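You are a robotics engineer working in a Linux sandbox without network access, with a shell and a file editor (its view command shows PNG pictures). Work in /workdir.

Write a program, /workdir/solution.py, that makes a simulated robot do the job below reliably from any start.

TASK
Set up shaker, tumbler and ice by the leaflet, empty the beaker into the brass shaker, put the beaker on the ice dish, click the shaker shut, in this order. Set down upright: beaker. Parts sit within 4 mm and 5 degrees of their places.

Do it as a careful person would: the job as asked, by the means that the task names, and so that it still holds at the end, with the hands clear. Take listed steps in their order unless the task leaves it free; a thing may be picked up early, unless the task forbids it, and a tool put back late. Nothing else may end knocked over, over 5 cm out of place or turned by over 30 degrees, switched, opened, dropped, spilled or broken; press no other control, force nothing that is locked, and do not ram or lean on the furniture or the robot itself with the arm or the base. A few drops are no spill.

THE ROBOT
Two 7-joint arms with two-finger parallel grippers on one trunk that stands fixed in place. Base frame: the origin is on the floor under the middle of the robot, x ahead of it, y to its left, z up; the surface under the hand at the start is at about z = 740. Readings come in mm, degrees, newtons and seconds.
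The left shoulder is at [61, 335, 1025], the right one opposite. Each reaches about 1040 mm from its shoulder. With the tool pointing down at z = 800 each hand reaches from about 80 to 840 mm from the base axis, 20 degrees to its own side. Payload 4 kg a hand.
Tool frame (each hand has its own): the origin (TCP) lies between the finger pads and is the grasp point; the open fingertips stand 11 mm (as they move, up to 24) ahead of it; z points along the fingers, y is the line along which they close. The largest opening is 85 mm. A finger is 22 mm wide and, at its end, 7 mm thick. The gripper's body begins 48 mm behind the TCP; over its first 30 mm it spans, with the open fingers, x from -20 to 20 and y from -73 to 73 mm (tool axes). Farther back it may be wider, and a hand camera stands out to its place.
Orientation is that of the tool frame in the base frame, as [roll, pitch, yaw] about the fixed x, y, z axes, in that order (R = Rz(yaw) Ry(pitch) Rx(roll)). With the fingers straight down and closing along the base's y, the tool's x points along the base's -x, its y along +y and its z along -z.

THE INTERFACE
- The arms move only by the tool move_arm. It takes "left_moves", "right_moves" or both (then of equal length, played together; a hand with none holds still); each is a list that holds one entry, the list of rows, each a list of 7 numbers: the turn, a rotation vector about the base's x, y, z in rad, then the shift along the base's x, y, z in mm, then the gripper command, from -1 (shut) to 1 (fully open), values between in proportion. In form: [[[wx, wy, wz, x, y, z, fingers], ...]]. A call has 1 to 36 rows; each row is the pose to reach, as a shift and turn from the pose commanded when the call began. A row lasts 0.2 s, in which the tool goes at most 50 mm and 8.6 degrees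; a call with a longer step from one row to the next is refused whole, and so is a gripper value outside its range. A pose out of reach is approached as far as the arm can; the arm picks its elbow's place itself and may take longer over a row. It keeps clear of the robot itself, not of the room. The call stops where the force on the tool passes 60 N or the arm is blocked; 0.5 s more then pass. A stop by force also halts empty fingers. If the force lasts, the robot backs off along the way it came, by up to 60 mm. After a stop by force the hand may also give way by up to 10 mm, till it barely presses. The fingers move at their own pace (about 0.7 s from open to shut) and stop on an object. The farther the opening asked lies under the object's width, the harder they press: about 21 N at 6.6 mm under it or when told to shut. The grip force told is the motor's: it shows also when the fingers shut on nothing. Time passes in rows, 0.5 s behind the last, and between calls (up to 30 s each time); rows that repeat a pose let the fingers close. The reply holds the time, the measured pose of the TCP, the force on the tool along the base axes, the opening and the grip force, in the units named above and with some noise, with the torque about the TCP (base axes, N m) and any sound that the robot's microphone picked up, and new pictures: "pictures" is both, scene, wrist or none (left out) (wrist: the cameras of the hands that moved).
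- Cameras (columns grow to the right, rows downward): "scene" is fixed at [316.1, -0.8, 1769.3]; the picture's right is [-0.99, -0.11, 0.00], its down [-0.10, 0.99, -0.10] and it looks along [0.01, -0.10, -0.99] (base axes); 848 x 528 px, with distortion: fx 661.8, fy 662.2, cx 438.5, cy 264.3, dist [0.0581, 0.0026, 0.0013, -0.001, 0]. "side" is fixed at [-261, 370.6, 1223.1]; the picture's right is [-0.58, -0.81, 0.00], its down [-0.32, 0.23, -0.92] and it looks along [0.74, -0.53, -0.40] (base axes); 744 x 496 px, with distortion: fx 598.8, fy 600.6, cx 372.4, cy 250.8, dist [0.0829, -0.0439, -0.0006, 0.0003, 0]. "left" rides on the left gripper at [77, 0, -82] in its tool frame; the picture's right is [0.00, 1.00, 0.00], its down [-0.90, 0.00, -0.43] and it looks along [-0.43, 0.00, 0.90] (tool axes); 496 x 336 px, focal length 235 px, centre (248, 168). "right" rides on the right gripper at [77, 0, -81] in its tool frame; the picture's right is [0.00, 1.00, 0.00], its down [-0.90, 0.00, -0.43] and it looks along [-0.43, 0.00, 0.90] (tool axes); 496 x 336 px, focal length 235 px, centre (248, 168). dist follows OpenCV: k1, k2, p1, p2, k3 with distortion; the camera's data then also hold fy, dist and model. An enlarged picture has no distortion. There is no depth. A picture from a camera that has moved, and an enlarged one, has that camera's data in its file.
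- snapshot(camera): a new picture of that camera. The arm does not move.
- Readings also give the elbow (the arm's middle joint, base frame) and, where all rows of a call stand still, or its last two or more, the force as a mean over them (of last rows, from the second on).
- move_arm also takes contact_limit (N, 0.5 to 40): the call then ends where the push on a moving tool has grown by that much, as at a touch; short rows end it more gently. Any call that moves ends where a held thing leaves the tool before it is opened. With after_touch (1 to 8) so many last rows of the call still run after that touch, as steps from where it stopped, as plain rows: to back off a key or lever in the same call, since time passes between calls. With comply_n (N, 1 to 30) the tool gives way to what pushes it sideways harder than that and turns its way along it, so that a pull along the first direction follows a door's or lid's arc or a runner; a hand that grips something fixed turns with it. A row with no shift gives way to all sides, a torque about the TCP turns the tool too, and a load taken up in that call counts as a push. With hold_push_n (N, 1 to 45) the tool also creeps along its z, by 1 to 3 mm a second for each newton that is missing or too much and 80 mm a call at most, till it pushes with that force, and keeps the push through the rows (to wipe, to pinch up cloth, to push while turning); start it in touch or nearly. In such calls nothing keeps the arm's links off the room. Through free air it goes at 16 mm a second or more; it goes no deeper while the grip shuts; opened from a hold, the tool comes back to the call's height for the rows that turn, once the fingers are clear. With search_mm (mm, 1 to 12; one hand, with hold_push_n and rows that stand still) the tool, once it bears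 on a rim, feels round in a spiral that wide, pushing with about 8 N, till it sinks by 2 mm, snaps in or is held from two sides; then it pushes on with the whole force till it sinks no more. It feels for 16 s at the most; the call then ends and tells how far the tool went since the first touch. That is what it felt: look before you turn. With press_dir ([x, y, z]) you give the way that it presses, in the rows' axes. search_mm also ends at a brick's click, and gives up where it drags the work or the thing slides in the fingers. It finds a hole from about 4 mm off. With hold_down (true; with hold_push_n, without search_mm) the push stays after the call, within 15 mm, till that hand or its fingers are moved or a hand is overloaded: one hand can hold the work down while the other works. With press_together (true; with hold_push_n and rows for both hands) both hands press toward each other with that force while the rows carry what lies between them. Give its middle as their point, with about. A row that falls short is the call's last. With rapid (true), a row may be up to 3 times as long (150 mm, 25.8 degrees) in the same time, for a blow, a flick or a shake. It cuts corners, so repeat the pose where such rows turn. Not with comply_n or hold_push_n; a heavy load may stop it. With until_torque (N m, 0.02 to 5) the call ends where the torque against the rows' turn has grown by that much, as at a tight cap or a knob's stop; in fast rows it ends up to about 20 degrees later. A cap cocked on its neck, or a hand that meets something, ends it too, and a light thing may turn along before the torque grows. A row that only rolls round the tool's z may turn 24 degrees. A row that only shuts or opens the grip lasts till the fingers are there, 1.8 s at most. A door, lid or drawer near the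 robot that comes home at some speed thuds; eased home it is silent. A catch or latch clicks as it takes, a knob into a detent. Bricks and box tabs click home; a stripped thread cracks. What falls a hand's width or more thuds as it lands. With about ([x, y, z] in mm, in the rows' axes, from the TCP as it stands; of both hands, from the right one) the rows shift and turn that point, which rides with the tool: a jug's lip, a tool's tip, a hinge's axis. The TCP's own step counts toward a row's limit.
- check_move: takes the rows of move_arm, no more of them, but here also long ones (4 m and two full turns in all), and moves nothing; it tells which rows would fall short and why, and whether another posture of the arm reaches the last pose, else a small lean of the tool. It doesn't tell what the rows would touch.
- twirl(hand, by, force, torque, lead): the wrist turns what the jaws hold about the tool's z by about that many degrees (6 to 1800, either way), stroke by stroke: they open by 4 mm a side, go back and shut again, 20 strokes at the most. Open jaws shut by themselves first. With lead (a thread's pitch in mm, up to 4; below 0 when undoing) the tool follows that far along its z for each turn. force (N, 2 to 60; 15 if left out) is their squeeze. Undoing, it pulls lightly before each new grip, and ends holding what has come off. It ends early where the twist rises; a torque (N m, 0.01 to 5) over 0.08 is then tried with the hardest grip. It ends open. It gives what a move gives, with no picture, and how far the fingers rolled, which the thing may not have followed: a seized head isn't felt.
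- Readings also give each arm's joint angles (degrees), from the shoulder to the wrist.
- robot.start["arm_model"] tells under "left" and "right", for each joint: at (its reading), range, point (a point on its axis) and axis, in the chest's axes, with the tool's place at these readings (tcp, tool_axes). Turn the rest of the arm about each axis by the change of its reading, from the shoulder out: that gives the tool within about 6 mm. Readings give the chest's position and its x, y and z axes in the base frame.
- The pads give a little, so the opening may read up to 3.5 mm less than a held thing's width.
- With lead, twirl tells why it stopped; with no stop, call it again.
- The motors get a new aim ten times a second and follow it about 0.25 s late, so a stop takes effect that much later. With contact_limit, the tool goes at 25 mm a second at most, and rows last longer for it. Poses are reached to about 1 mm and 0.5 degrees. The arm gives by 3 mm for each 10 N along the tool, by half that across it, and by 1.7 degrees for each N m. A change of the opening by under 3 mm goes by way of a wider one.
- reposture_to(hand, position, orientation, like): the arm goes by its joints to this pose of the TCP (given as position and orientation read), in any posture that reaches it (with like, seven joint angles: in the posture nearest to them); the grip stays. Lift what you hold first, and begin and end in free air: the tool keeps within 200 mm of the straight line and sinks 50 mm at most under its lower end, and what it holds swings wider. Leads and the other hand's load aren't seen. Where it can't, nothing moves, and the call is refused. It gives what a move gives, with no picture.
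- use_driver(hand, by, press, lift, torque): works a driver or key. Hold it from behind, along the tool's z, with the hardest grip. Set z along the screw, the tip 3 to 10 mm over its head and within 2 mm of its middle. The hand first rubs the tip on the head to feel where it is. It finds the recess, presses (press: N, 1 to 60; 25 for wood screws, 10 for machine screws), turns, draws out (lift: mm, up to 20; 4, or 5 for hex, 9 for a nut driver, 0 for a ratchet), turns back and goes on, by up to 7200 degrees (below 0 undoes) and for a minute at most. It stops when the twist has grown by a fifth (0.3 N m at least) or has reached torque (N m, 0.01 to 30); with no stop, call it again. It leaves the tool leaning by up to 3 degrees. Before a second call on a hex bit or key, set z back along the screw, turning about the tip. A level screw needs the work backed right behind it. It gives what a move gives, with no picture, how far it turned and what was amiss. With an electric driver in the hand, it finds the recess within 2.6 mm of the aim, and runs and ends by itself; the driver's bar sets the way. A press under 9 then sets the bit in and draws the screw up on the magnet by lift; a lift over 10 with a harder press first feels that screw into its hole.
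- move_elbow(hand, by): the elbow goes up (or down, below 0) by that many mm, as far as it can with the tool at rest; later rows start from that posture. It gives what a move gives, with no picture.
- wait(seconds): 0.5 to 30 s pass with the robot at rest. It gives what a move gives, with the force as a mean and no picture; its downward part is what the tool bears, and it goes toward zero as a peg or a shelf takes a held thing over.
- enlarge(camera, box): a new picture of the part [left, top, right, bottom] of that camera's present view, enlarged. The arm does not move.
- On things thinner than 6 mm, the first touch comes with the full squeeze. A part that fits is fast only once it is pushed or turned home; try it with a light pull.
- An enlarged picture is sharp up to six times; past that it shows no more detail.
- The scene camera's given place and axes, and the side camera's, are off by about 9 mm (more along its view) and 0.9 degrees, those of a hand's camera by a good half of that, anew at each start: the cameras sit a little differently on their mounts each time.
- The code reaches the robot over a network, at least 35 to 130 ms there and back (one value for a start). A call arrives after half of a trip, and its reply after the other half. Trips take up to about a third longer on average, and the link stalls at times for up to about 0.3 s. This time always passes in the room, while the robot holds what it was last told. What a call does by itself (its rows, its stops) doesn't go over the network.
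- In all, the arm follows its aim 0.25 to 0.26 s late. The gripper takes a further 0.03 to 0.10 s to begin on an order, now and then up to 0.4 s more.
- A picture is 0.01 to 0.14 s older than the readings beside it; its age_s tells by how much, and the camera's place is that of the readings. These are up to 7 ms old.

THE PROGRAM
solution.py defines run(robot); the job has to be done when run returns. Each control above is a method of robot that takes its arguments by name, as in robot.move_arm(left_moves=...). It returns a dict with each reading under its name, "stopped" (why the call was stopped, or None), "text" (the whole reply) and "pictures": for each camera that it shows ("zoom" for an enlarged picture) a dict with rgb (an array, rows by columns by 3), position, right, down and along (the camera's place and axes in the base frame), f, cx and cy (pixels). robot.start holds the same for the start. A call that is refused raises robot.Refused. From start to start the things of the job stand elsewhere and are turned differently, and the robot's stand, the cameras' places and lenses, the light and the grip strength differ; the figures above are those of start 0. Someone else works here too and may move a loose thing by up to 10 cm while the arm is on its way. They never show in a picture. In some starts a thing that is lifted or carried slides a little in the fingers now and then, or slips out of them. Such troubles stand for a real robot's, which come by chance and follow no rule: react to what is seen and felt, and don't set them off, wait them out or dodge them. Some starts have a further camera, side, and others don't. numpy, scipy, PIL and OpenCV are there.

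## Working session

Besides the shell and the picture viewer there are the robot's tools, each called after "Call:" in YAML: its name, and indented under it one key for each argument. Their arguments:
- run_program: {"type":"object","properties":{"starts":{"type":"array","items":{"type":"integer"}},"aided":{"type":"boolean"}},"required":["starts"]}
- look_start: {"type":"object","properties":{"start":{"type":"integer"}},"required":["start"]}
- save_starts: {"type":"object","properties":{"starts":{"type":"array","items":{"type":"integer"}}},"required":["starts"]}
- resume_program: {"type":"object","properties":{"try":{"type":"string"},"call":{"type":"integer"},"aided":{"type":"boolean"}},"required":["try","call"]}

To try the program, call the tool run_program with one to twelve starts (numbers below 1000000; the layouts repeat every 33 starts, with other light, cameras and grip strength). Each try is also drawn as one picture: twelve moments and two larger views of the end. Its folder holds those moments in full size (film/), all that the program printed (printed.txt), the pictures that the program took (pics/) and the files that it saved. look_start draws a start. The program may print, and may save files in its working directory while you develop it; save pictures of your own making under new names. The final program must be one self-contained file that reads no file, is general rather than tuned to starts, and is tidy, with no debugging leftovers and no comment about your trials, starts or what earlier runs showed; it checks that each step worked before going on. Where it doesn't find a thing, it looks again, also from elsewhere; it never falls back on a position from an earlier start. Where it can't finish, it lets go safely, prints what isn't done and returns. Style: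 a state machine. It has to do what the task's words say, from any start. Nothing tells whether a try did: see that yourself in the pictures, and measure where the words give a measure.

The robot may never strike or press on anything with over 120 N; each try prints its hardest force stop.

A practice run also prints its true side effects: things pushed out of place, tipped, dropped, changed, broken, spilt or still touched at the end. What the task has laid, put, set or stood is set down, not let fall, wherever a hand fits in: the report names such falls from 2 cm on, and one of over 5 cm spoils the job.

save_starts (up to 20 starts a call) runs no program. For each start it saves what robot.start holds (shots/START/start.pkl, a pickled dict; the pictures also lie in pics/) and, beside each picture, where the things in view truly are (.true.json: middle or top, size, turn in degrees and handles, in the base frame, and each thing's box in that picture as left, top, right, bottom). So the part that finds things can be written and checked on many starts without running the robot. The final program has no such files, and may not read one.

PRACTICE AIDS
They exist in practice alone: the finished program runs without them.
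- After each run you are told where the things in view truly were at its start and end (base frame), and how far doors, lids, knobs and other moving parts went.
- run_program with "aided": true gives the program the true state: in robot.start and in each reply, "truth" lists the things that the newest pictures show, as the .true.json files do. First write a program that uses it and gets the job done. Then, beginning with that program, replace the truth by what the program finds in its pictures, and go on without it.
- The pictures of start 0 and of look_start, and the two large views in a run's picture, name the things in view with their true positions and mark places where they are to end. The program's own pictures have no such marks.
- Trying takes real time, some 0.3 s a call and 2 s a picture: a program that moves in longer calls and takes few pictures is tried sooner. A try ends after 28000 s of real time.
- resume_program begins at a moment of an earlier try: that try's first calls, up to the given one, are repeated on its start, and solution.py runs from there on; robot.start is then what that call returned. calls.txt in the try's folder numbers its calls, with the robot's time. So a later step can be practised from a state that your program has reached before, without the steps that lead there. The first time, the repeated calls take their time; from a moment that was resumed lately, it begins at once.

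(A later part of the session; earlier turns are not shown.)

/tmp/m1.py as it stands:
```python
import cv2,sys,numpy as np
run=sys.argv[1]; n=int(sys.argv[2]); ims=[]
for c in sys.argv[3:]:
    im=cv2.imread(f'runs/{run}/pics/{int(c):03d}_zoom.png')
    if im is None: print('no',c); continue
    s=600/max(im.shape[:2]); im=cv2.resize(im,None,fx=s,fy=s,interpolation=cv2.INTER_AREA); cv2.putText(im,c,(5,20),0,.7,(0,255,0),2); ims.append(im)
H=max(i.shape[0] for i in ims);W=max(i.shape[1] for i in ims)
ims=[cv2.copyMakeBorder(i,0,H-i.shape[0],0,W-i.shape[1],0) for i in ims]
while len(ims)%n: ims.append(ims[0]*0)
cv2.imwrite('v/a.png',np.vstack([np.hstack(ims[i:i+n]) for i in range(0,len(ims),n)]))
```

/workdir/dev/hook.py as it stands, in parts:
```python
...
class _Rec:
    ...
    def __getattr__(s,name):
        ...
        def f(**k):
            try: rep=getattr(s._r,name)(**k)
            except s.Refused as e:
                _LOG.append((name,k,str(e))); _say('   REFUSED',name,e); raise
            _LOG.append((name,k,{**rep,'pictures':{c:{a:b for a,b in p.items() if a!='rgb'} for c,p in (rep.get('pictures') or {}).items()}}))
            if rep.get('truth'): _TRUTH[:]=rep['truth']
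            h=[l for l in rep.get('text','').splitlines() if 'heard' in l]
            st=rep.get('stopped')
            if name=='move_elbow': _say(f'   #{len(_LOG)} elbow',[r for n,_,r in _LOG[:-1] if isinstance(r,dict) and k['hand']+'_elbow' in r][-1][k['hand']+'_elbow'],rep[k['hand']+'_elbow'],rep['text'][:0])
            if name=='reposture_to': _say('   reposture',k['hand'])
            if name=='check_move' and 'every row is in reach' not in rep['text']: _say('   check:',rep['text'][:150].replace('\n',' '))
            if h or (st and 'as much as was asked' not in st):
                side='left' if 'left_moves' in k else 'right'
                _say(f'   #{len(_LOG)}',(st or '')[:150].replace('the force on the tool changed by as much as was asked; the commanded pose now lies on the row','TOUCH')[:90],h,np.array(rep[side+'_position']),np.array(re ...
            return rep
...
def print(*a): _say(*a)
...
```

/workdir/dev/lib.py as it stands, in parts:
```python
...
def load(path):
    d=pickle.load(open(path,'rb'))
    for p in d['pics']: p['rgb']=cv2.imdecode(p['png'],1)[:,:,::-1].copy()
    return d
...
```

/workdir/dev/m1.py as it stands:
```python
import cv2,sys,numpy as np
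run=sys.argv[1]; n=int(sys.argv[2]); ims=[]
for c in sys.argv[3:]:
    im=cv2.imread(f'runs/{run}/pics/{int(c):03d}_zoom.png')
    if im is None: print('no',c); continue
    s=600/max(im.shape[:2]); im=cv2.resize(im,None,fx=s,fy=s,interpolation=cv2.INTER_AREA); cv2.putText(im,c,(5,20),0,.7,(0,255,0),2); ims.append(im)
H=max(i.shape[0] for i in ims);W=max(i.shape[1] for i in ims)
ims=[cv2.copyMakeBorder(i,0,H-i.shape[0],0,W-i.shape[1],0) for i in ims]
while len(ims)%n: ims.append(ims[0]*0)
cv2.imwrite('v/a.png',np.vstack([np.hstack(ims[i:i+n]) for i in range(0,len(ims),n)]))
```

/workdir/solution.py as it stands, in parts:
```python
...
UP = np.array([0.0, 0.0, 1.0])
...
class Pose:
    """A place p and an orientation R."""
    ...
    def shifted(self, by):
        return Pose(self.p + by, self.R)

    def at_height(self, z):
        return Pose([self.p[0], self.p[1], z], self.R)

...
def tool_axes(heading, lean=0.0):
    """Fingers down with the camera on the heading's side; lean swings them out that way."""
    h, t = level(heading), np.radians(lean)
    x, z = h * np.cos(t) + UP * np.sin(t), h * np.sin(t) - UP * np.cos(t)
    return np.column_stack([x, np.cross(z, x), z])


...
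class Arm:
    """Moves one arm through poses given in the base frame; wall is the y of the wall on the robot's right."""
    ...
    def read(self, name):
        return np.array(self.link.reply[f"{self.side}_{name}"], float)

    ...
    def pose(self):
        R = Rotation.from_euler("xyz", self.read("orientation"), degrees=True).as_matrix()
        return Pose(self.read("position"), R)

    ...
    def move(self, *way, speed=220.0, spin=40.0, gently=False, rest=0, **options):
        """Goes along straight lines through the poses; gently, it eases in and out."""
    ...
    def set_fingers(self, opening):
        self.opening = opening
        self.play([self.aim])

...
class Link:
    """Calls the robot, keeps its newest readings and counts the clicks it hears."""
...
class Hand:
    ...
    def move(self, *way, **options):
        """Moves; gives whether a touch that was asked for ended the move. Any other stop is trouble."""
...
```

Call:
run_program:
  starts: [452,453,454,455,456]

```text
start 452: the program ran to its end; ended at 867 s after 579 calls; force stops 0; side effects: none; picture: runs/078_start452/film.png
truly, at the start (base frame, mm): brass shaker middle [516.0, 60.0, 809.0], turned -90.0 degrees; low tumbler middle [572.0, -201.0, 786.0], turned 94.0 degrees; big ice cube middle [430.0, 167.0, 768.0], turned -161.0 degrees; big ice cube middle [435.0, 114.0, 768.0], turned -161.0 degrees; big ice cube middle [405.0, 46.0, 768.0], turned -1.0 degrees; beaker middle [518.0, 238.0, 796.0], turned -76.0 degrees; ice dish middle [349.0, 91.0, 752.0], turned 84.0 degrees; strainer insert middle [570.0, -364.0, 763.0], turned 115.0 degrees; domed shaker lid middle [435.0, -468.0, 776.0], turned -17.0 degrees; shaker cap middle [348.0,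 -171.0, 758.0], turned 81.0 degrees; slate stand middle [468.0, -120.0, 760.0], turned -90.0 degrees; shaker board middle [468.0, -120.0, 745.0], turned -90.0 degrees
truly, at the end (base frame, mm): brass shaker middle [468.0, -74.0, 817.0], turned -92.0 degrees; low tumbler middle [468.0, -173.0, 794.0], turned 41.0 degrees; big ice cube middle [467.0, -172.0, 784.0], turned 94.0 degrees; big ice cube middle [467.0, -65.0, 817.0], turned -61.0 degrees; big ice cube middle [467.0, -66.0, 780.0], turned 0.0 degrees; beaker middle [336.0, 90.0, 806.0], turned -70.0 degrees; ice dish middle [348.0, 91.0, 752.0], turned 85.0 degrees; strainer insert middle [467.0, -73.0, 882.0], turned 115.0 degrees; domed shaker lid middle [468.0, -74.0, 896.0], turned -8.0 degrees; shaker cap middle [468.0, -74.0, 919.0], turned 78.0 degrees
Done: the shaker in the large well
Done: the tumbler in the small well
Done: the first cube in the shaker
Done: the second cube in the shaker
Done: the third cube in the tumbler
Trouble: the dish does not lie firmly
Trouble: the dish does not lie firmly
Trouble: the dish does not lie firmly
Trouble: the dish does not lie firmly
Trouble: the dish does not lie firmly
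Done: the ice dish lying level
Trouble: the beaker is not at its place
Trouble: the beaker is not at its place
Done: the beaker emptied into the shaker and stood on the dish
Done: the strainer in the shaker
Done: the lid clicked on
Trouble: the cap slipped out of the fingers
Done: the cap clicked on
The job is done.

start 453: the program ran to its end; ended at 592 s after 395 calls; force stops 0; side effects: none; picture: runs/078_start453/film.png
truly, at the start (base frame, mm): brass shaker middle [602.0, 100.0, 804.0], turned -66.0 degrees; low tumbler middle [593.0, -250.0, 782.0], turned 168.0 degrees; big ice cube middle [469.0, 298.0, 758.0], turned 11.0 degrees; big ice cube middle [336.0, 192.0, 772.0], turned 12.0 degrees; big ice cube middle [412.0, 134.0, 772.0], turned 39.0 degrees; beaker middle [616.0, 198.0, 796.0], turned -86.0 degrees; ice dish middle [375.0, 166.0, 754.0], turned -46.0 degrees; strainer insert middle [602.0, -365.0, 759.0], turned 163.0 degrees; domed shaker lid middle [399.0, -297.0, 779.0], turned 78.0 degrees; shaker cap middle [350.0, -77.0, 758.0], turned 121.0 degrees; slate stand middle [468.0, -70.0, 760.0], turned -90.0 degrees; shaker board middle [468.0, -70.0, 745.0], turned -90.0 degrees
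truly, at the end (base frame, mm): brass shaker middle [470.0, -21.0, 817.0], turned -50.0 degrees; low tumbler middle [469.0, -125.0, 794.0], turned 148.0 degrees; big ice cube middle [476.0, -24.0, 780.0], turned 0.0 degrees; big ice cube middle [470.0, -124.0, 784.0], turned 0.0 degrees; big ice cube middle [477.0, -26.0, 817.0], turned 0.0 degrees; beaker middle [382.0, 164.0, 810.0], turned -102.0 degrees; ice dish middle [382.0, 165.0, 754.0], turned -46.0 degrees; strainer insert middle [469.0, -21.0, 882.0], turned 169.0 degrees; domed shaker lid middle [470.0, -21.0, 896.0], turned 75.0 degrees; shaker cap middle [470.0, -21.0, 919.0], turned 62.0 degrees
Done: the shaker in the large well
Done: the tumbler in the small well
Done: the first cube in the shaker
Done: the second cube in the shaker
Done: the third cube in the tumbler
Trouble: the dish does not lie firmly
Done: the ice dish lying level
Done: the beaker emptied into the shaker and stood on the dish
Done: the strainer in the shaker
Done: the lid clicked on
Done: the cap clicked on
The job is done.

start 454: the program ran to its end; ended at 511 s after 351 calls; force stops 0; side effects: none; picture: runs/078_start454/film.png
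truly, at the start (base frame, mm): brass shaker middle [634.0, -19.0, 777.0], turned 84.0 degrees; low tumbler middle [421.0, -274.0, 786.0], turned -10.0 degrees; big ice cube middle [405.0, 170.0, 772.0], turned -3.0 degrees; big ice cube middle [405.0, 108.0, 772.0], turned 4.0 degrees; big ice cube middle [405.0, 46.0, 772.0], turned -1.0 degrees; beaker middle [607.0, 189.0, 796.0], turned 149.0 degrees; ice dish middle [405.0, 108.0, 754.0], turned -90.0 degrees; strainer insert middle [550.0, -459.0, 762.0], turned 50.0 degrees; domed shaker lid middle [334.0, -95.0, 775.0], turned -10.0 degrees; shaker cap middle [610.0, -202.0, 752.0], turned -74.0 degrees; slate stand middle [468.0, -120.0, 760.0], turned -90.0 degrees; shaker board middle [468.0, -120.0, 745.0], turned -90.0 degrees
truly, at the end (base frame, mm): brass shaker middle [470.0, -71.0, 817.0], turned -135.0 degrees; low tumbler middle [468.0, -173.0, 794.0], turned -11.0 degrees; big ice cube middle [467.0, -173.0, 784.0], turned 0.0 degrees; big ice cube middle [471.0, -70.0, 817.0], turned -1.0 degrees; big ice cube middle [472.0, -72.0, 780.0], turned 0.0 degrees; beaker middle [403.0, 107.0, 810.0], turned 136.0 degrees; ice dish middle [405.0, 108.0, 754.0], turned -90.0 degrees; strainer insert middle [470.0, -71.0, 882.0], turned 53.0 degrees; domed shaker lid middle [470.0, -71.0, 896.0], turned -10.0 degrees; shaker cap middle [470.0, -71.0, 919.0], turned -75.0 degrees
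Done: the shaker in the large well
Done: the tumbler in the small well
Done: the first cube in the shaker
Done: the second cube in the shaker
Done: the third cube in the tumbler
Done: the ice dish lying level
Done: the beaker emptied into the shaker and stood on the dish
Done: the strainer in the shaker
Done: the lid clicked on
Done: the cap clicked on
The job is done.

start 455: the program ran to its end; ended at 580 s after 399 calls; force stops 0; side effects: none; picture: runs/078_start455/film.png
truly, at the start (base frame, mm): brass shaker middle [518.0, 187.0, 799.0], turned 82.0 degrees; low tumbler middle [493.0, -10.0, 782.0], turned -94.0 degrees; big ice cube middle [304.0, 320.0, 776.0], turned -3.0 degrees; big ice cube middle [304.0, 258.0, 776.0], turned 5.0 degrees; big ice cube middle [344.0, 222.0, 772.0], turned 10.0 degrees; beaker middle [459.0, 327.0, 806.0], turned 151.0 degrees; ice dish middle [332.0, 271.0, 754.0], turned -89.0 degrees; strainer insert middle [412.0, -310.0, 761.0], turned -112.0 degrees; domed shaker lid middle [230.0, -120.0, 775.0], turned -178.0 degrees; shaker cap middle [504.0, -134.0, 752.0], turned 12.0 degrees; slate stand middle [368.0, 30.0, 760.0], turned -90.0 degrees; shaker board middle [368.0, 30.0, 745.0], turned -90.0 degrees
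truly, at the end (base frame, mm): brass shaker middle [367.0, 77.0, 817.0], turned 84.0 degrees; low tumbler middle [368.0, -22.0, 794.0], turned -112.0 degrees; big ice cube middle [368.0, 78.0, 780.0], turned 1.0 degrees; big ice cube middle [368.0, -24.0, 784.0], turned 1.0 degrees; big ice cube middle [368.0, 77.0, 817.0], turned 0.0 degrees; beaker middle [332.0, 269.0, 810.0], turned 153.0 degrees; ice dish middle [332.0, 271.0, 754.0], turned -89.0 degrees; strainer insert middle [367.0, 77.0, 882.0], turned -113.0 degrees; domed shaker lid middle [367.0, 77.0, 896.0], turned 167.0 degrees; shaker cap middle [367.0, 77.0, 919.0], turned 11.0 degrees
Done: the shaker in the large well
Done: the tumbler in the small well
Done: the first cube in the shaker
Done: the second cube in the shaker
Done: the third cube in the tumbler
Done: the ice dish lying level
Done: the beaker emptied into the shaker and stood on the dish
Trouble: the strainer slipped out of the fingers
Done: the strainer in the shaker
Done: the lid clicked on
Done: the cap clicked on
The job is done.

start 456: the program ran to its end; ended at 563 s after 364 calls; force stops 0; side effects: none; picture: runs/078_start456/film.png
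truly, at the start (base frame, mm): brass shaker middle [593.0, 106.0, 809.0], turned -20.0 degrees; low tumbler middle [641.0, -156.0, 782.0], turned -12.0 degrees; big ice cube middle [455.0, 220.0, 772.0], turned -3.0 degrees; big ice cube middle [455.0, 158.0, 772.0], turned 4.0 degrees; big ice cube middle [455.0, 96.0, 772.0], turned -1.0 degrees; beaker middle [651.0, 241.0, 796.0], turned 28.0 degrees; ice dish middle [455.0, 158.0, 754.0], turned -90.0 degrees; strainer insert middle [577.0, -445.0, 753.0], turned 155.0 degrees; domed shaker lid middle [648.0, -20.0, 776.0], turned 90.0 degrees; shaker cap middle [568.0, -291.0, 762.0], turned -81.0 degrees; slate stand middle [518.0, -70.0, 760.0], turned -90.0 degrees
truly, at the end (base frame, mm): brass shaker middle [520.0, -23.0, 817.0], turned -35.0 degrees; low tumbler middle [519.0, -124.0, 794.0], turned 27.0 degrees; big ice cube middle [519.0, -23.0, 817.0], turned 0.0 degrees; big ice cube middle [519.0, -125.0, 784.0], turned 0.0 degrees; big ice cube middle [517.0, -25.0, 780.0], turned -1.0 degrees; beaker middle [455.0, 157.0, 810.0], turned 0.0 degrees; ice dish middle [455.0, 158.0, 754.0], turned -90.0 degrees; strainer insert middle [520.0, -22.0, 882.0], turned 154.0 degrees; domed shaker lid middle [520.0, -23.0, 896.0], turned 88.0 degrees; shaker cap middle [520.0, -23.0, 919.0], turned -81.0 degrees
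Done: the shaker in the large well
Done: the tumbler in the small well
Done: the first cube in the shaker
Done: the second cube in the shaker
Done: the third cube in the tumbler
Done: the ice dish lying level
Done: the beaker emptied into the shaker and stood on the dish
Done: the strainer in the shaker
Done: the lid clicked on
Done: the cap clicked on
The job is done.
```

```bash
cd /workdir
cat > dev/near.py <<'EOF'
"""near.py RUN x y z : pictures whose middle looks at that point"""
import sys,glob,json,numpy as np,cv2
run=sys.argv[1]; P=np.array(sys.argv[2:5],float); out=[]
for f in sorted(glob.glob(f'runs/{run}/pics/*_zoom.json')):
    d=json.load(open(f)); d=d.get('camera',d) if isinstance(d.get('camera'),dict) else d
    v=P-np.array(d['position']); z=v@d['along']
    if z<30: continue
    u=d['cx']+d['f']*(v@d['right'])/z; w=d['cy']+d['f']*(v@d['down'])/z
    H,W=cv2.imread(f[:-4]+'png').shape[:2]
    if 0.08*W<u<0.92*W and 0.08*H<w<0.92*H and int(f.split('/')[-1][:3])>int(sys.argv[5]): out.append(f"{f.split('/')[-1][:3]}(a{np.degrees(np.arccos(-v[2]/np.linalg.norm(v))):.0f},d{np.linalg.norm(v):.0f})")
print(' '.join(out))
EOF
python3 dev/near.py 078_start452 468 -74 835 170; python3 dev/near.py 078_start453 470 -21 835 170; ls runs/078_start452/film runs/078_start453/film | tr '\n' ' '
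```

```text
179(a20,d227) 180(a20,d227) 190(a1,d185) 191(a1,d185) 203(a20,d227) 204(a20,d227) 214(a0,d222) 215(a0,d222) 361(a20,d247) 368(a20,d247) 369(a20,d247) 510(a22,d213) 511(a22,d213) 519(a18,d275) 522(a17,d275) 536(a18,d239) 537(a18,d239) 545(a16,d287) 548(a16,d287) 572(a36,d256) 588(a43,d325) 604(a18,d253) 613(a15,d270) 616(a16,d310)
186(a21,d223) 196(a1,d186) 197(a1,d186) 210(a21,d222) 220(a1,d222) 221(a1,d222) 311(a20,d243) 317(a20,d242) 318(a20,d242) 353(a21,d213) 354(a21,d213) 362(a17,d276) 366(a18,d277) 377(a18,d240) 378(a18,d240) 386(a16,d290) 390(a17,d289) 411(a17,d250) 419(a15,d310) 422(a15,d310)
runs/078_start452/film: 00_0s.png 01_37s.png 02_62s.png 03_128s.png 04_167s.png 05_210s.png 06_264s.png 07_327s.png 08_409s.png 09_568s.png 10_714s.png 11_867s.png  runs/078_start453/film: 00_0s.png 01_38s.png 02_59s.png 03_105s.png 04_135s.png 05_182s.png 06_218s.png 07_272s.png 08_324s.png 09_410s.png 10_483s.png 11_592s.png 
```

```bash
cd /workdir && sed -i 's/s=600\/max/s=float(__import__("os").environ.get("S",600))\/max/' dev/m1.py && S=440 python3 dev/m1.py 078_start452 3 191 215 368 369 511 519 && cp v/a.png v/b.png && S=440 python3 dev/m1.py 078_start453 3 197 221 317 318 354 362 && python3 -c "
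import cv2,numpy as np
a,b=cv2.imread('v/b.png'),cv2.imread('v/a.png'); w=min(a.shape[1],b.shape[1]); cv2.imwrite('v/a.png',np.vstack([a[:,:w],b[:,:w]]))"
```

```text
(no output)
```

View /workdir/v/a.png

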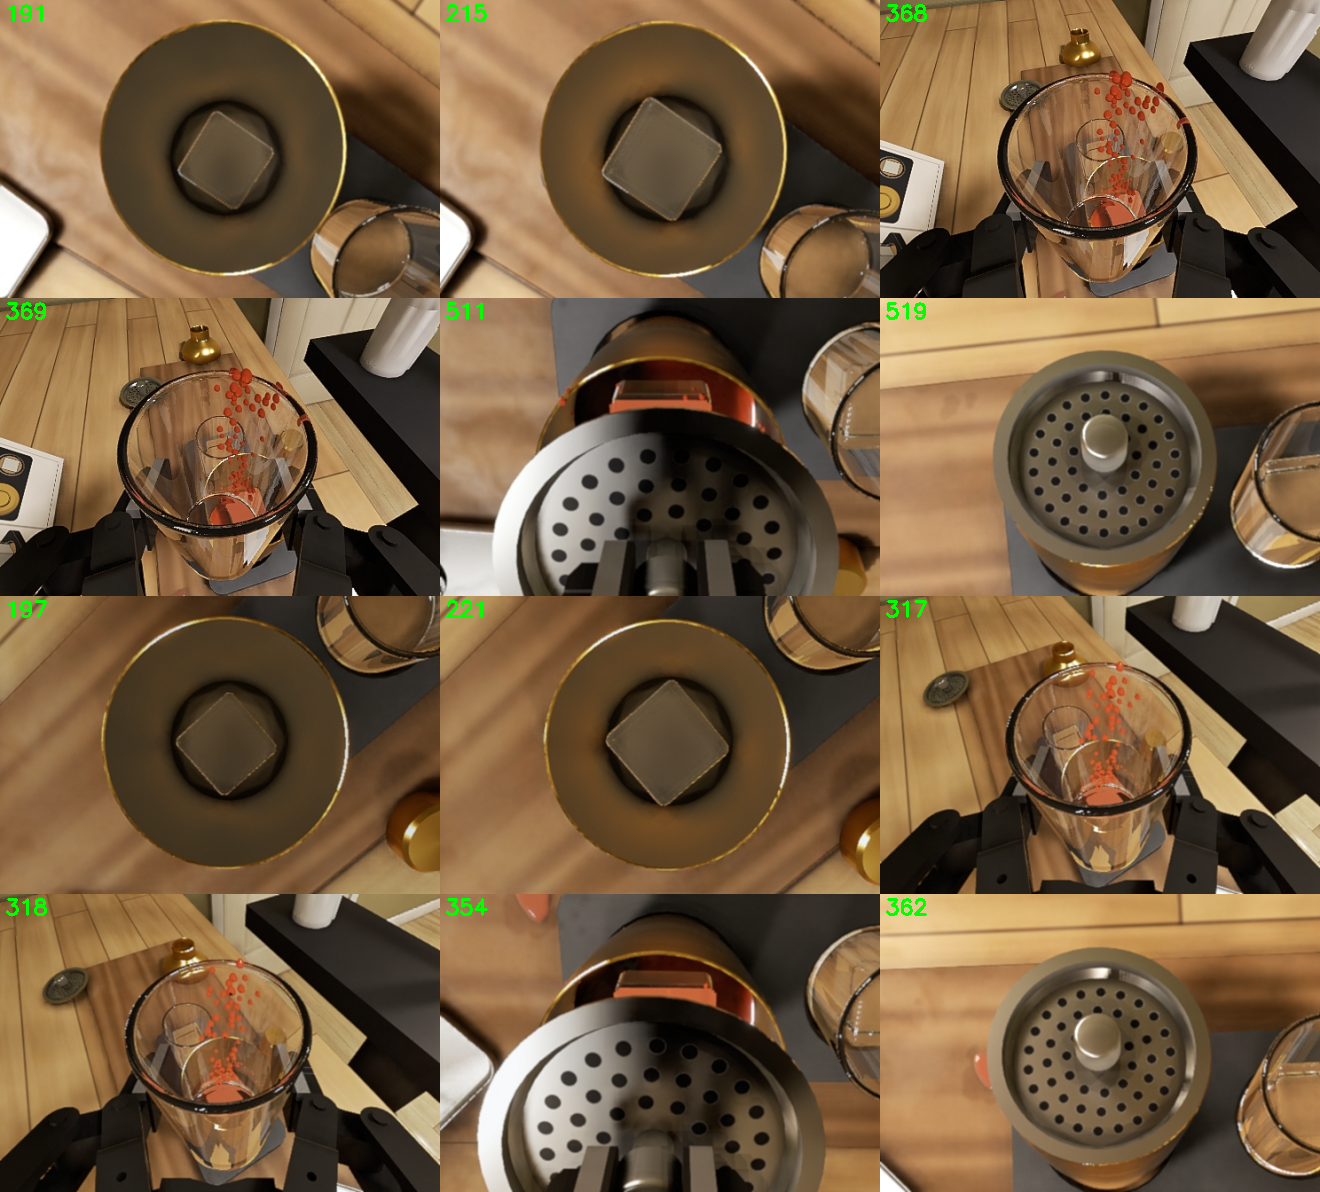

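```bash
cd /workdir && awk '$1>=318' runs/078_start453/calls.txt | awk '{printf "%s %s %s|", $1,$2,substr($4,1,2)}'; cat > dev/y0.py <<'EOF'

np.set_printoptions(precision=1, suppress=True, linewidth=200)
def run(robot):
    print([l for l in robot.start['text'].splitlines() if not l.startswith(('left','chest','right_j','right j','right_e','stopped'))][:9], (robot.start.get('stopped') or '')[:60])
    for cam in ('scene','right'):
        T=robot.snapshot(camera=cam).get('truth') or []
        print([(t['name'][:9],t['centre'],t['tilt']) for t in T if any(k in t['name'] for k in ('cube','brass'))])
EOF
cat src/*.py dev/y0.py > solution.py
```

```text
318 467.7 mo|319 467.8 en|320 468.1 en|321 470.0 mo|322 471.4 mo|323 473.6 mo|324 474.6 mo|325 476.6 mo|326 476.9 ch|327 478.8 mo|328 478.9 en|329 479.1 ch|330 483.4 mo|331 483.5 en|332 484.4 ch|333 486.9 mo|334 487.0 en|335 488.0 mo|336 490.9 mo|337 492.1 mo|338 493.7 mo|339 493.8 en|340 494.3 ch|341 497.9 mo|342 498.0 en|343 498.3 en|344 499.9 mo|345 501.1 mo|346 502.7 mo|347 503.7 mo|348 505.7 mo|349 505.9 ch|350 508.2 mo|351 508.3 en|352 508.5 ch|353 512.8 mo|354 513.0 en|355 513.2 ch|356 515.6 mo|357 517.1 mo|358 521.8 mo|359 523.4 mo|360 524.9 mo|361 529.4 mo|362 531.0 mo|363 532.5 ch|364 537.5 mo|365 537.6 en|366 538.6 mo|367 541.6 mo|368 543.3 mo|369 544.9 mo|370 545.0 en|371 545.3 ch|372 549.4 mo|373 549.5 en|374 549.7 en|375 551.5 mo|376 552.7 mo|377 557.5 mo|378 558.5 mo|379 560.5 mo|380 560.7 ch|381 565.2 mo|382 565.3 en|383 565.6 ch|384 569.8 mo|385 569.9 en|386 570.1 ch|387 572.4 mo|388 573.9 mo|389 578.4 mo|390 580.0 mo|391 581.5 mo|392 585.7 mo|393 587.3 mo|394 587.5 ch|395 592.2 mo|
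```

Call:
resume_program:
  try: "078_start453"
  call: 322
  aided: true

```text
start 453: the program ran to its end; ended at 472 s after 2 calls; force stops 0; side effects: cobbler strainer is still touched; picture: runs/079_start453/film.png
truly, at the start (base frame, mm): brass shaker middle [602.0, 100.0, 804.0], turned -66.0 degrees; low tumbler middle [593.0, -250.0, 782.0], turned 168.0 degrees; big ice cube middle [469.0, 298.0, 758.0], turned 11.0 degrees; big ice cube middle [336.0, 192.0, 772.0], turned 12.0 degrees; big ice cube middle [412.0, 134.0, 772.0], turned 39.0 degrees; beaker middle [616.0, 198.0, 796.0], turned -86.0 degrees; ice dish middle [375.0, 166.0, 754.0], turned -46.0 degrees; strainer insert middle [602.0, -365.0, 759.0], turned 163.0 degrees; domed shaker lid middle [399.0, -297.0, 779.0], turned 78.0 degrees; shaker cap middle [350.0, -77.0, 758.0], turned 121.0 degrees; slate stand middle [468.0, -70.0, 760.0], turned -90.0 degrees; shaker board middle [468.0, -70.0, 745.0], turned -90.0 degrees
truly, at the end (base frame, mm): brass shaker middle [469.0, -22.0, 817.0], turned -50.0 degrees; low tumbler middle [469.0, -125.0, 794.0], turned 148.0 degrees; big ice cube middle [469.0, -20.0, 780.0], turned 0.0 degrees; big ice cube middle [470.0, -125.0, 784.0], turned 0.0 degrees; big ice cube middle [470.0, -22.0, 817.0], turned 0.0 degrees; beaker middle [382.0, 164.0, 810.0], turned -102.0 degrees; ice dish middle [381.0, 165.0, 754.0], turned -46.0 degrees; strainer insert middle [470.0, -22.0, 893.0], turned 169.0 degrees; domed shaker lid middle [399.0, -297.0, 779.0], turned 78.0 degrees; shaker cap middle [350.0, -77.0, 758.0], turned 121.0 degrees; slate stand middle [468.0, -70.0, 760.0], turned -90.0 degrees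; shaker board middle [468.0, -70.0, 745.0], turned -90.0 degrees; leaflet middle [816.0, -2.0, 873.0], turned -74.0 degrees
['clock: 471.4', 'right_position: [467.4, -22.0, 915.4]', 'right_orientation: [-180.0, -0.4, 0.0]', 'right_wrist_force: [0.2, 0.3, -0.4]', 'right_moment: [0.0, 0.01, -0.02]', 'right_grip_width: 15.9', 'right_grasp_force: 27.3'] 
[('brass sha', [469.0, -22.0, 817.0], 0), ('big ice c', [469.0, -20.0, 780.0], 0), ('big ice c', [470.0, -125.0, 784.0], 0), ('big ice c', [470.0, -22.0, 817.0], 0)]
[('brass sha', [469.0, -22.0, 817.0], 0), ('big ice c', [469.0, -20.0, 780.0], 0), ('big ice c', [470.0, -125.0, 784.0], 0), ('big ice c', [470.0, -22.0, 817.0], 0)]
```

Call:
resume_program:
  try: "078_start453"
  call: 357
  aided: true

```text
start 453: the program ran to its end; ended at 517 s after 2 calls; force stops 0; side effects: none; picture: runs/080_start453/film.png
truly, at the start (base frame, mm): brass shaker middle [602.0, 100.0, 804.0], turned -66.0 degrees; low tumbler middle [593.0, -250.0, 782.0], turned 168.0 degrees; big ice cube middle [469.0, 298.0, 758.0], turned 11.0 degrees; big ice cube middle [336.0, 192.0, 772.0], turned 12.0 degrees; big ice cube middle [412.0, 134.0, 772.0], turned 39.0 degrees; beaker middle [616.0, 198.0, 796.0], turned -86.0 degrees; ice dish middle [375.0, 166.0, 754.0], turned -46.0 degrees; strainer insert middle [602.0, -365.0, 759.0], turned 163.0 degrees; domed shaker lid middle [399.0, -297.0, 779.0], turned 78.0 degrees; shaker cap middle [350.0, -77.0, 758.0], turned 121.0 degrees; slate stand middle [468.0, -70.0, 760.0], turned -90.0 degrees; shaker board middle [468.0, -70.0, 745.0], turned -90.0 degrees
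truly, at the end (base frame, mm): brass shaker middle [469.0, -22.0, 817.0], turned -50.0 degrees; low tumbler middle [469.0, -125.0, 794.0], turned 148.0 degrees; big ice cube middle [470.0, -125.0, 784.0], turned 0.0 degrees; beaker middle [382.0, 164.0, 810.0], turned -102.0 degrees; ice dish middle [381.0, 165.0, 754.0], turned -46.0 degrees; strainer insert middle [469.0, -21.0, 882.0], turned 169.0 degrees; domed shaker lid middle [469.0, -22.0, 898.0], turned 75.0 degrees; shaker cap middle [350.0, -77.0, 758.0], turned 121.0 degrees; slate stand middle [468.0, -70.0, 760.0], turned -90.0 degrees; shaker board middle [468.0, -70.0, 745.0], turned -90.0 degrees; leaflet middle [816.0, -2.0, 873.0], turned -74.0 degrees
['clock: 517.1', 'right_position: [470.3, -23.1, 955.4]', 'right_orientation: [-179.7, 0.0, 37.6]', 'right_wrist_force: [0.2, 0.3, 0.1]', 'right_moment: [0.0, 0.01, -0.02]', 'right_grip_width: 31.9', 'right_grasp_force: 0.1'] 
[('brass sha', [469.0, -22.0, 817.0], 0), ('big ice c', [470.0, -125.0, 784.0], 0)]
[('brass sha', [469.0, -22.0, 817.0], 0), ('big ice c', [470.0, -125.0, 784.0], 0)]
```

```bash
cd /workdir && cat > dev/y0.py <<'EOF'

np.set_printoptions(precision=1, suppress=True, linewidth=200)
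def run(robot):
    link=Link(robot); arm=Arm(link,'right'); arm.opening=max(arm.width+10,40)
    print(arm.pose.p,arm.read('wrist_force'),arm.read('moment'),arm.width,[l for l in robot.start['text'].splitlines() if 'heard' in l], (robot.start.get('stopped') or '')[:60])
    arm.move(arm.aim.shifted(60*UP),arm.aim.shifted([0,-200,60]))
    T=robot.snapshot(camera='scene').get('truth') or []
    print([(t['name'][:9],t['centre'],t['tilt']) for t in T if any(k in t['name'] for k in ('cube','brass'))])
EOF
cat src/*.py dev/y0.py > solution.py
```

```text
(no output)
```

Call:
resume_program:
  try: "078_start453"
  call: 362
  aided: true

```text
start 453: the program ran to its end; ended at 533 s after 2 calls; force stops 0; side effects: none; picture: runs/081_start453/film.png
truly, at the start (base frame, mm): brass shaker middle [602.0, 100.0, 804.0], turned -66.0 degrees; low tumbler middle [593.0, -250.0, 782.0], turned 168.0 degrees; big ice cube middle [469.0, 298.0, 758.0], turned 11.0 degrees; big ice cube middle [336.0, 192.0, 772.0], turned 12.0 degrees; big ice cube middle [412.0, 134.0, 772.0], turned 39.0 degrees; beaker middle [616.0, 198.0, 796.0], turned -86.0 degrees; ice dish middle [375.0, 166.0, 754.0], turned -46.0 degrees; strainer insert middle [602.0, -365.0, 759.0], turned 163.0 degrees; domed shaker lid middle [399.0, -297.0, 779.0], turned 78.0 degrees; shaker cap middle [350.0, -77.0, 758.0], turned 121.0 degrees; slate stand middle [468.0, -70.0, 760.0], turned -90.0 degrees; shaker board middle [468.0, -70.0, 745.0], turned -90.0 degrees
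truly, at the end (base frame, mm): brass shaker middle [469.0, -21.0, 817.0], turned -50.0 degrees; low tumbler middle [469.0, -125.0, 794.0], turned 148.0 degrees; big ice cube middle [470.0, -125.0, 784.0], turned 0.0 degrees; beaker middle [382.0, 164.0, 810.0], turned -102.0 degrees; ice dish middle [381.0, 165.0, 754.0], turned -46.0 degrees; strainer insert middle [469.0, -21.0, 882.0], turned 168.0 degrees; domed shaker lid middle [469.0, -21.0, 896.0], turned 75.0 degrees; shaker cap middle [350.0, -77.0, 758.0], turned 121.0 degrees; slate stand middle [468.0, -70.0, 760.0], turned -90.0 degrees; shaker board middle [468.0, -70.0, 745.0], turned -90.0 degrees
[470.8 -23.9 977.4] [0.2 0.3 0.1] [ 0.  0. -0.] 31.9 [] 
[('brass sha', [469.0, -21.0, 817.0], 0), ('big ice c', [470.0, -125.0, 784.0], 0)]
```

```bash
cd /workdir && cat > dev/y0.py <<'EOF'

np.set_printoptions(precision=1, suppress=True, linewidth=200)
def run(robot):
    link=Link(robot); arm=Arm(link,'right'); arm.opening=max(arm.width+10,40)
    print(arm.pose.p,arm.read('wrist_force'),arm.read('moment'),arm.width,[l for l in robot.start['text'].splitlines() if 'heard' in l], (robot.start.get('stopped') or '')[:60])
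    arm.set_fingers(arm.opening)
    arm.move(arm.aim.at_height(1030),Pose([420,-300,1000],tool_axes(-70)))
    T=robot.snapshot(camera='right').get('truth') or []
    print([(t['name'][:9],t['centre'],t['tilt']) for t in T if any(k in t['name'] for k in ('cube','brass'))])
EOF
cat src/*.py dev/y0.py > solution.py
```

```text
(no output)
```

Call:
resume_program:
  try: "078_start453"
  call: 362
  aided: true

```text
start 453: the program ran to its end; ended at 536 s after 3 calls; force stops 0; side effects: none; picture: runs/082_start453/film.png
truly, at the start (base frame, mm): brass shaker middle [602.0, 100.0, 804.0], turned -66.0 degrees; low tumbler middle [593.0, -250.0, 782.0], turned 168.0 degrees; big ice cube middle [469.0, 298.0, 758.0], turned 11.0 degrees; big ice cube middle [336.0, 192.0, 772.0], turned 12.0 degrees; big ice cube middle [412.0, 134.0, 772.0], turned 39.0 degrees; beaker middle [616.0, 198.0, 796.0], turned -86.0 degrees; ice dish middle [375.0, 166.0, 754.0], turned -46.0 degrees; strainer insert middle [602.0, -365.0, 759.0], turned 163.0 degrees; domed shaker lid middle [399.0, -297.0, 779.0], turned 78.0 degrees; shaker cap middle [350.0, -77.0, 758.0], turned 121.0 degrees; slate stand middle [468.0, -70.0, 760.0], turned -90.0 degrees; shaker board middle [468.0, -70.0, 745.0], turned -90.0 degrees
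truly, at the end (base frame, mm): brass shaker middle [469.0, -21.0, 817.0], turned -50.0 degrees; low tumbler middle [469.0, -125.0, 794.0], turned 148.0 degrees; big ice cube middle [470.0, -125.0, 784.0], turned 0.0 degrees; beaker middle [382.0, 164.0, 810.0], turned -102.0 degrees; ice dish middle [381.0, 165.0, 754.0], turned -46.0 degrees; strainer insert middle [469.0, -21.0, 882.0], turned 168.0 degrees; domed shaker lid middle [469.0, -21.0, 896.0], turned 75.0 degrees; shaker cap middle [350.0, -77.0, 758.0], turned 121.0 degrees; slate stand middle [468.0, -70.0, 760.0], turned -90.0 degrees; shaker board middle [468.0, -70.0, 745.0], turned -90.0 degrees
[470.8 -23.9 977.4] [0.2 0.3 0.1] [ 0.  0. -0.] 31.9 [] 
[('brass sha', [469.0, -21.0, 817.0], 0), ('big ice c', [470.0, -125.0, 784.0], 0)]
```

```bash
cd /workdir && grep '>>' runs/062_start410/log.txt | cut -c1-190 | sed 's/  */ /g; s/the force/T/; s/lim //' | tail -26
```

```text
>> #329 lid 23 stopped i [ -0.5 2.2 948.8] F[-1. 0. 2.3] w31.5 sh (-1, 0, 817, 0) cubes (0, 0) (-1, 0) lid (-1, 0, 896, 0) cap
>> #330 lid None [ -1.9 -0.2 976.8] F[0.6 0. 0. ] w31.5 sh (-1, 0, 817, 0) cubes (0, 0) (-1, 0) lid (-1, 0, 896, 0) cap
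>> #331 lid 3 [ -1. -0.1 954.1] F[-0.1 0.2 0.6] w31.5 sh (-1, 0, 817, 0) cubes (0, 0) (-1, 0) lid (-1, 0, 896, 0) cap
>> #332 lid 23 stopped i [ 1.5 0. 948.7] F[ 0. -0.7 1.6] w31.5 sh (0, 0, 817, 0) cubes (0, 0) (-1, 0) lid (0, 0, 896, 0) cap
>> #333 lid None [ -0.3 1.8 977.9] F[ 0.6 0.9 -0.7] w31.5 sh (0, 0, 817, 0) cubes (0, 0) (-1, 0) lid (0, 0, 896, 0) cap
>> #343 cap None [ -2.6 0. 996.6] F[-0.2 0.2 0. ] w46.1 sh (0, 0, 817, 0) cubes (0, 0) (-1, 0) lid (0, 0, 896, 0) cap (-3, -1, 977, 0)
>> #346 cap 2.5 [ 1. -1.1 968.4] F[-0.7 -0.2 -0.7] w46.1 sh (0, 0, 817, 0) cubes (0, 0) (-1, 0) lid (0, 0, 896, 0) cap (0, -2, 949, 0)
>> #347 cap 2.5 [ -0.2 1.6 959.6] F[-0.2 1.2 0. ] w46.1 sh (0, 0, 817, 0) cubes (0, 0) (-1, 0) lid (0, 0, 896, 0) cap (-1, 1, 940, 0)
>> #348 cap 2.5 stopped i [ -0. 1.2 952.7] F[ 0.4 -0.6 -0.5] w46.1 sh (0, 0, 817, 0) cubes (0, 0) (-1, 0) lid (0, 0, 897, 0) cap (-1, 1, 933, 0)
>> #349 cap None [ -1. 1.9 964.7] F[-0.1 0.4 -0.8] w46.1 sh (0, 0, 817, 0) cubes (0, 0) (-1, 0) lid (0, 0, 896, 0) cap (-2, 1, 945, 0)
>> #351 cap 2.5 [ 2. 0.9 969.2] F[ 0.9 -0.1 0.7] w46.1 sh (0, 0, 817, 0) cubes (0, 0) (-1, 0) lid (0, 0, 896, 0) cap (1, 0, 950, 1)
>> #352 cap 2.5 [ 1.8 0.9 962. ] F[-0.5 -0.2 0. ] w46.1 sh (0, 0, 817, 0) cubes (0, 0) (-1, 0) lid (0, 0, 896, 0) cap (1, 0, 943, 0)
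>> #353 cap 2.5 stopped i [ 1.9 1.3 955.3] F[0.1 0.6 0.5] w46.1 sh (0, 0, 817, 0) cubes (0, 0) (-1, 0) lid (0, 0, 896, 0) cap (1, 1, 936, 0)
>> #354 cap None [ 2.2 1.7 968.1] F[-0.7 0.2 -0.3] w46.1 sh (0, 0, 817, 0) cubes (0, 0) (-1, 0) lid (0, 0, 896, 0) cap (1, 1, 949, 0)
>> #356 cap 2.5 [ -1.6 -1. 969.9] F[ 0.9 -0.4 -0.4] w46.1 sh (0, 0, 817, 0) cubes (0, 0) (-1, 0) lid (0, 0, 896, 0) cap (-3, -2, 950, 0)
>> #357 cap 2.5 [ 0.2 0.5 959.7] F[ 0.5 -0.3 -0.8] w46.1 sh (0, 0, 817, 0) cubes (0, 0) (-1, 0) lid (0, 0, 896, 0) cap (-1, 0, 940, 1)
>> #358 cap 2.5 stopped i [ 0.1 0.1 939.8] F[0.5 1.1 0.6] w46.1 sh (-1, 0, 817, 0) cubes (0, 0) (-1, 0) lid (-1, 0, 896, 0) cap (-1, -1, 921, 0)
>> #359 cap None [ -1.4 -0.5 940. ] F[ 0.3 -0.1 0.1] w66.6 sh (-1, 0, 817, 0) cubes (0, 0) (-1, 0) lid (-1, 0, 896, 0) cap (-1, -1, 920, 0)
>> #360 cap None [ -2.2 1.9 1010.1] F[1.2 0.2 0. ] w66.6 sh (-1, 0, 817, 0) cubes (0, 0) (-1, 0) lid (-1, 0, 896, 0) cap (-1, -1, 920, 0)
>> #368 cap None [ -3.7 1.3 983.4] F[ 0.3 0.8 -0.7] w12.3 sh (-1, 0, 817, 0) cubes (0, 0) (-1, 0) lid (-1, 0, 896, 0) cap (-1, -1, 920, 0)
>> #369 cap 3 [ 0.1 -1.8 962.9] F[ 1.3 -0.2 0.4] w12.3 sh (-1, 0, 817, 0) cubes (0, 0) (-1, 0) lid (-1, 0, 896, 0) cap (-1, -1, 920, 0)
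>> #370 cap 23 stopped i [ 2.1 -0.2 955.4] F[-0.8 0. 0.4] w12.3 sh (0, 0, 817, 0) cubes (0, 0) (-1, 0) lid (0, 0, 896, 0) cap (0, 0, 919, 0)
>> #371 cap None [ 2.5 -1.1 986.4] F[-0.4 -0.2 0.7] w12.3 sh (0, 0, 817, 0) cubes (0, 0) (-1, 0) lid (0, 0, 896, 0) cap (0, 0, 919, 0)
>> #372 cap 3 [ -0.3 0. 960.8] F[-0.3 0.2 1.1] w12.3 sh (0, 0, 817, 0) cubes (0, 0) (-1, 0) lid (0, 0, 896, 0) cap (0, 0, 919, 0)
>> #373 cap 23 stopped i [ 0.4 0.3 955.4] F[-0.6 -0.7 0.9] w12.3 sh (0, 0, 817, 0) cubes (0, 0) (-1, 0) lid (0, 0, 896, 0) cap (0, 0, 919, 0)
>> #374 cap None [ 0.5 0.6 983.5] F[-0.9 0.5 -0.6] w12.3 sh (0, 0, 817, 0) cubes (0, 0) (-1, 0) lid (0, 0, 896, 0) cap (0, 0, 919, 0)
```

```bash
cd /workdir && cat > dev/y0.py <<'EOF'

np.set_printoptions(precision=1, suppress=True, linewidth=200)
def run(robot):
    link=Link(robot); arm=Arm(link,'right'); arm.opening=max(arm.width+10,40)
    print(arm.pose.p,arm.read('wrist_force'),arm.read('moment'),arm.width,[l for l in robot.start['text'].splitlines() if 'heard' in l], (robot.start.get('stopped') or '')[:60])
    def seen(r):
        T=[(t['name'][:9],t['centre'],t['tilt']) for t in r.get('truth') or [] if any(k in t['name'] for k in ('cube','brass'))]
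        if len(T)>2: print(T)
        return len(T)>2
    if seen(robot.start): return
    arm.set_fingers(arm.opening)
    for p in (arm.aim.at_height(1030),Pose([470-77,-21,1000],tool_axes(0)),Pose([470-70,-15,980],tool_axes(0)),Pose([373,-616,1045],tool_axes(-42))):
        arm.move(p)
        if seen(robot.enlarge(camera='right',box=[148,0,348,136])) or seen(robot.snapshot(camera='right')): print(p.p); return
    for c in ('left','scene'):
        if seen(robot.snapshot(camera=c)): print(c); return
EOF
cat src/*.py dev/y0.py > solution.py
```

```text
(no output)
```

Call:
resume_program:
  try: "078_start453"
  call: 362
  aided: true

```text
start 453: the program ran to its end; ended at 541 s after 15 calls; force stops 0; side effects: none; picture: runs/083_start453/film.png
truly, at the start (base frame, mm): brass shaker middle [602.0, 100.0, 804.0], turned -66.0 degrees; low tumbler middle [593.0, -250.0, 782.0], turned 168.0 degrees; big ice cube middle [469.0, 298.0, 758.0], turned 11.0 degrees; big ice cube middle [336.0, 192.0, 772.0], turned 12.0 degrees; big ice cube middle [412.0, 134.0, 772.0], turned 39.0 degrees; beaker middle [616.0, 198.0, 796.0], turned -86.0 degrees; ice dish middle [375.0, 166.0, 754.0], turned -46.0 degrees; strainer insert middle [602.0, -365.0, 759.0], turned 163.0 degrees; domed shaker lid middle [399.0, -297.0, 779.0], turned 78.0 degrees; shaker cap middle [350.0, -77.0, 758.0], turned 121.0 degrees; slate stand middle [468.0, -70.0, 760.0], turned -90.0 degrees; shaker board middle [468.0, -70.0, 745.0], turned -90.0 degrees
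truly, at the end (base frame, mm): brass shaker middle [469.0, -21.0, 817.0], turned -50.0 degrees; low tumbler middle [469.0, -125.0, 794.0], turned 148.0 degrees; big ice cube middle [470.0, -125.0, 784.0], turned 0.0 degrees; beaker middle [382.0, 164.0, 810.0], turned -102.0 degrees; ice dish middle [381.0, 165.0, 754.0], turned -46.0 degrees; strainer insert middle [469.0, -21.0, 882.0], turned 168.0 degrees; domed shaker lid middle [469.0, -21.0, 896.0], turned 75.0 degrees; shaker cap middle [350.0, -77.0, 758.0], turned 121.0 degrees
[470.8 -23.9 977.4] [0.2 0.3 0.1] [ 0.  0. -0.] 31.9 []
```

```bash
cd /workdir && grep -n "def stays_level" -A12 src/40_find.py; grep -n "^def ground" -A12 src/40_find.py | head -40; grep -n "^class Dish" -A22 src/30_shapes.py | head -30; head -12 dev/lib.py; awk '$1>=228 && $1<=345' runs/078_start452/calls.txt | awk '{printf "%s",substr($4,1,1)}'; echo; python3 dev/near.py 078_start452 349 91 752 235
```

```text
137:def stays_level(shape, pose, others, margin):
138-    """Whether a thing of this shape, set down level at this pose, has its middle that far within what bears it."""
139-    foot, under = shape.skin() * [1, 1, 0], [other for other in others if other.kind != "stand"]
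140-    return (ground(pose(circle(margin, 0)[0]), under) > ground(pose(foot), under).max() - 1).all()
141-
142-
143-def tilted(tilt, azimuth):
144-    return turn(level(azimuth + 90), tilt)
145-
146-
147-def grey_share(points, views, limit):
148-    """In what share of their views the points are less warm than the limit, or much less than the view as a whole."""
149-    grey, count = np.zeros((2, len(points)))
124:def ground(points, others):
125-    """The height of the table, board, stand or dish under each point."""
126-    points = np.atleast_2d(points)
127-    return np.max([np.full(len(points), TABLE)] + [other.top(points) for other in others if other.kind in GROUND], 0)
128-
129-
130:def grounded(thing, others):
131-    """The thing's pose, raised or lowered till it rests on what is under it."""
132-    skin = thing.shape.skin()
133-    points = thing.pose(skin - 3 * unit(skin * [1, 1, 0]))
134-    return thing.pose.shifted(UP * (ground(points, others) - points[:, 2]).max())
135-
136-
137-def stays_level(shape, pose, others, margin):
138-    """Whether a thing of this shape, set down level at this pose, has its middle that far within what bears it."""
139-    foot, under = shape.skin() * [1, 1, 0], [other for other in others if other.kind != "stand"]
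140-    return (ground(pose(circle(margin, 0)[0]), under) > ground(pose(foot), under).max() - 1).all()
141-
142-
89:class Dish(Block):
90-    """The shiny dish shows best where its steel ends and the wood begins."""
91-
92-    contrast, by_warmth = 0.1, True
93-    FLOOR = 4.0
94-
95-    def outline(self, eye):
96-        return oblong(95.5, 39.5, 14.5, 7.2)
97-
98-    def top(self, points):
99-        return np.where((np.abs(points[..., :2]) < self.half[:2] - 4).all(-1), self.FLOOR, super().top(points))
100-
101-
102:class DishEnds(Dish):
103-    """The outer and inner edges of its rim at both ends, which show against grey things too."""
104-
105-    by_warmth = False
106-
107-    def outline(self, eye):
108-        rim = joined([oblong(96, 39.6, 14.5, 5), oblong(92, 36.7, 11, 5)])
109-        return only(rim, np.abs(rim[0][:, 0]) > 80)
110-
111-
112-class Cube(Block):
113-    contrast, clear = 0.02, True
114-
115-    def outline(self, eye):
116-        seen, lines = eye - self.middle, []
117-        for along, a, b in ((0, 1, 2), (1, 2, 0), (2, 0, 1)):
118-            for sa, sb in ((1, 1), (1, -1), (-1, 1), (-1, -1)):
import pickle,glob,time,sys,os
for _f in sorted(glob.glob('/workdir/src/*.py')): exec(compile(open(_f).read(),_f,'exec'))
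np.set_printoptions(precision=2,suppress=True,linewidth=170)
def load(path):
    d=pickle.load(open(path,'rb'))
    for p in d['pics']: p['rgb']=cv2.imdecode(p['png'],1)[:,:,::-1].copy()
    return d
def draw(view,shape,pose,im=None,col=(0,255,0),sc=1):
    if im is None: im=cv2.resize(view.rgb[:,:,::-1],None,fx=sc,fy=sc,interpolation=cv2.INTER_CUBIC)
    P,T=shape.outline(pose.local(view.camera.p))
    for u in view.project(pose(P))[0]:
        u=(u+.5)*sc-.5
eeeecmeeeecmeeeecmeeeecmeeeecmeeeecmeeeecmeeeemrcmeeeecmeeeecmeeeecmeeeemrcmeeeecmecmecmememmmmeccmecmmmmeecmeemmmmmmr
343(a5,d231) 346(a21,d231) 357(a56,d319) 372(a9,d216) 373(a9,d216) 384(a18,d244) 390(a17,d282) 416(a15,d266) 418(a18,d215) 423(a6,d192) 426(a6,d214) 427(a6,d214) 438(a18,d244) 444(a18,d283) 470(a13,d265) 472(a17,d215) 477(a3,d192) 480(a4,d216) 491(a18,d244) 496(a18,d283) 510(a43,d381) 536(a38,d391) 574(a46,d416) 603(a40,d420) 604(a40,d420)
```

```bash
cd /workdir
python3 - <<'EOF'
import glob,re,numpy as np
rows=[]
for f in sorted(glob.glob('runs/0[5-7]*_start4*/calls.txt')):
    if f[5:8] not in ('058','067','068','074','075','076','077','078'): continue
    L=[l.split() for l in open(f) if l[0].isdigit()]; t=np.array([float(l[1]) for l in L]); s=''.join(l[3][0] if l[3]!='move_elbow' else 'b' for l in L); d=np.diff(t,prepend=0)
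    ms=list(re.finditer(r'mee((?:m{2,5}e)*)(m{4,7})',s))[-3:]
    rows.append((f[14:17],[ (m.group(1).count('e'), d[m.start(2)+2]) for m in ms]))
for k,n in enumerate(('strainer','lid','cap')):
    print(n,' '.join(f"{r}:{v[k][1]:.1f}"+('*'*v[k][0]) for r,v in sorted(rows,key=lambda x:x[1][k][1])))
EOF
```

```text
strainer 441:1.6 453:2.2 421:2.4 454:2.4 419:2.4 423:2.5 430:2.5 440:2.6 424:2.6 428:2.7 448:2.7 451:2.7 411:2.9 415:2.9 407:3.0 413:3.0 425:3.0 426:3.0 456:3.0 412:3.1 414:3.1 420:3.1 429:3.1 447:3.1 455:3.1 408:3.1 410:3.1 442:3.1 449:3.1 450:3.1 409:3.2 427:3.2 431:3.2 434:3.2 435:3.2 436:3.2 437:3.2 438:3.2 443:3.2 446:3.2 416:3.2 452:3.2 417:3.3 418:3.3 422:3.3 445:3.3 439:3.3 433:3.4 444:3.4 432:3.5
lid 439:1.3 437:1.4 456:1.4 408:1.5 412:1.5 414:1.5 440:1.5 445:1.5 446:1.5 420:1.6 409:1.6 417:1.6 418:1.6 419:1.6 426:1.6 427:1.6 431:1.6 433:1.6 435:1.6 453:1.6 454:1.6 455:1.6 410:1.6 415:1.6 416:1.6 422:1.6 423:1.6 424:1.6 425:1.6 429:1.6 436:1.6 447:1.6 448:1.6 449:1.6 407:1.7 411:1.7 421:1.7 428:1.7 438:1.7 450:1.7 452:1.7 451:1.8 430:1.8 432:1.8 442:1.8 413:1.9 434:1.9 443:2.0 444:2.0 441:2.6
cap 441:2.9 416:4.3 437:4.4 434:4.4 455:4.4 407:4.5 408:4.5 410:4.5 414:4.5 415:4.5 422:4.5 426:4.5 430:4.5 431:4.5 432:4.5 446:4.5 448:4.5 449:4.5 423:4.6 438:4.6 412:4.6 428:4.6 436:4.6 442:4.6 456:4.6 429:4.7 440:4.7 443:4.7 444:4.7 445:4.7 454:4.7 411:4.7 419:4.7 420:4.7 421:4.7 424:4.7 439:4.7 451:4.7 452:4.7 409:4.8 413:4.8 418:4.8 427:4.8 453:4.8 433:4.8 447:4.8 417:4.9 425:4.9 435:4.9 450:4.9
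```

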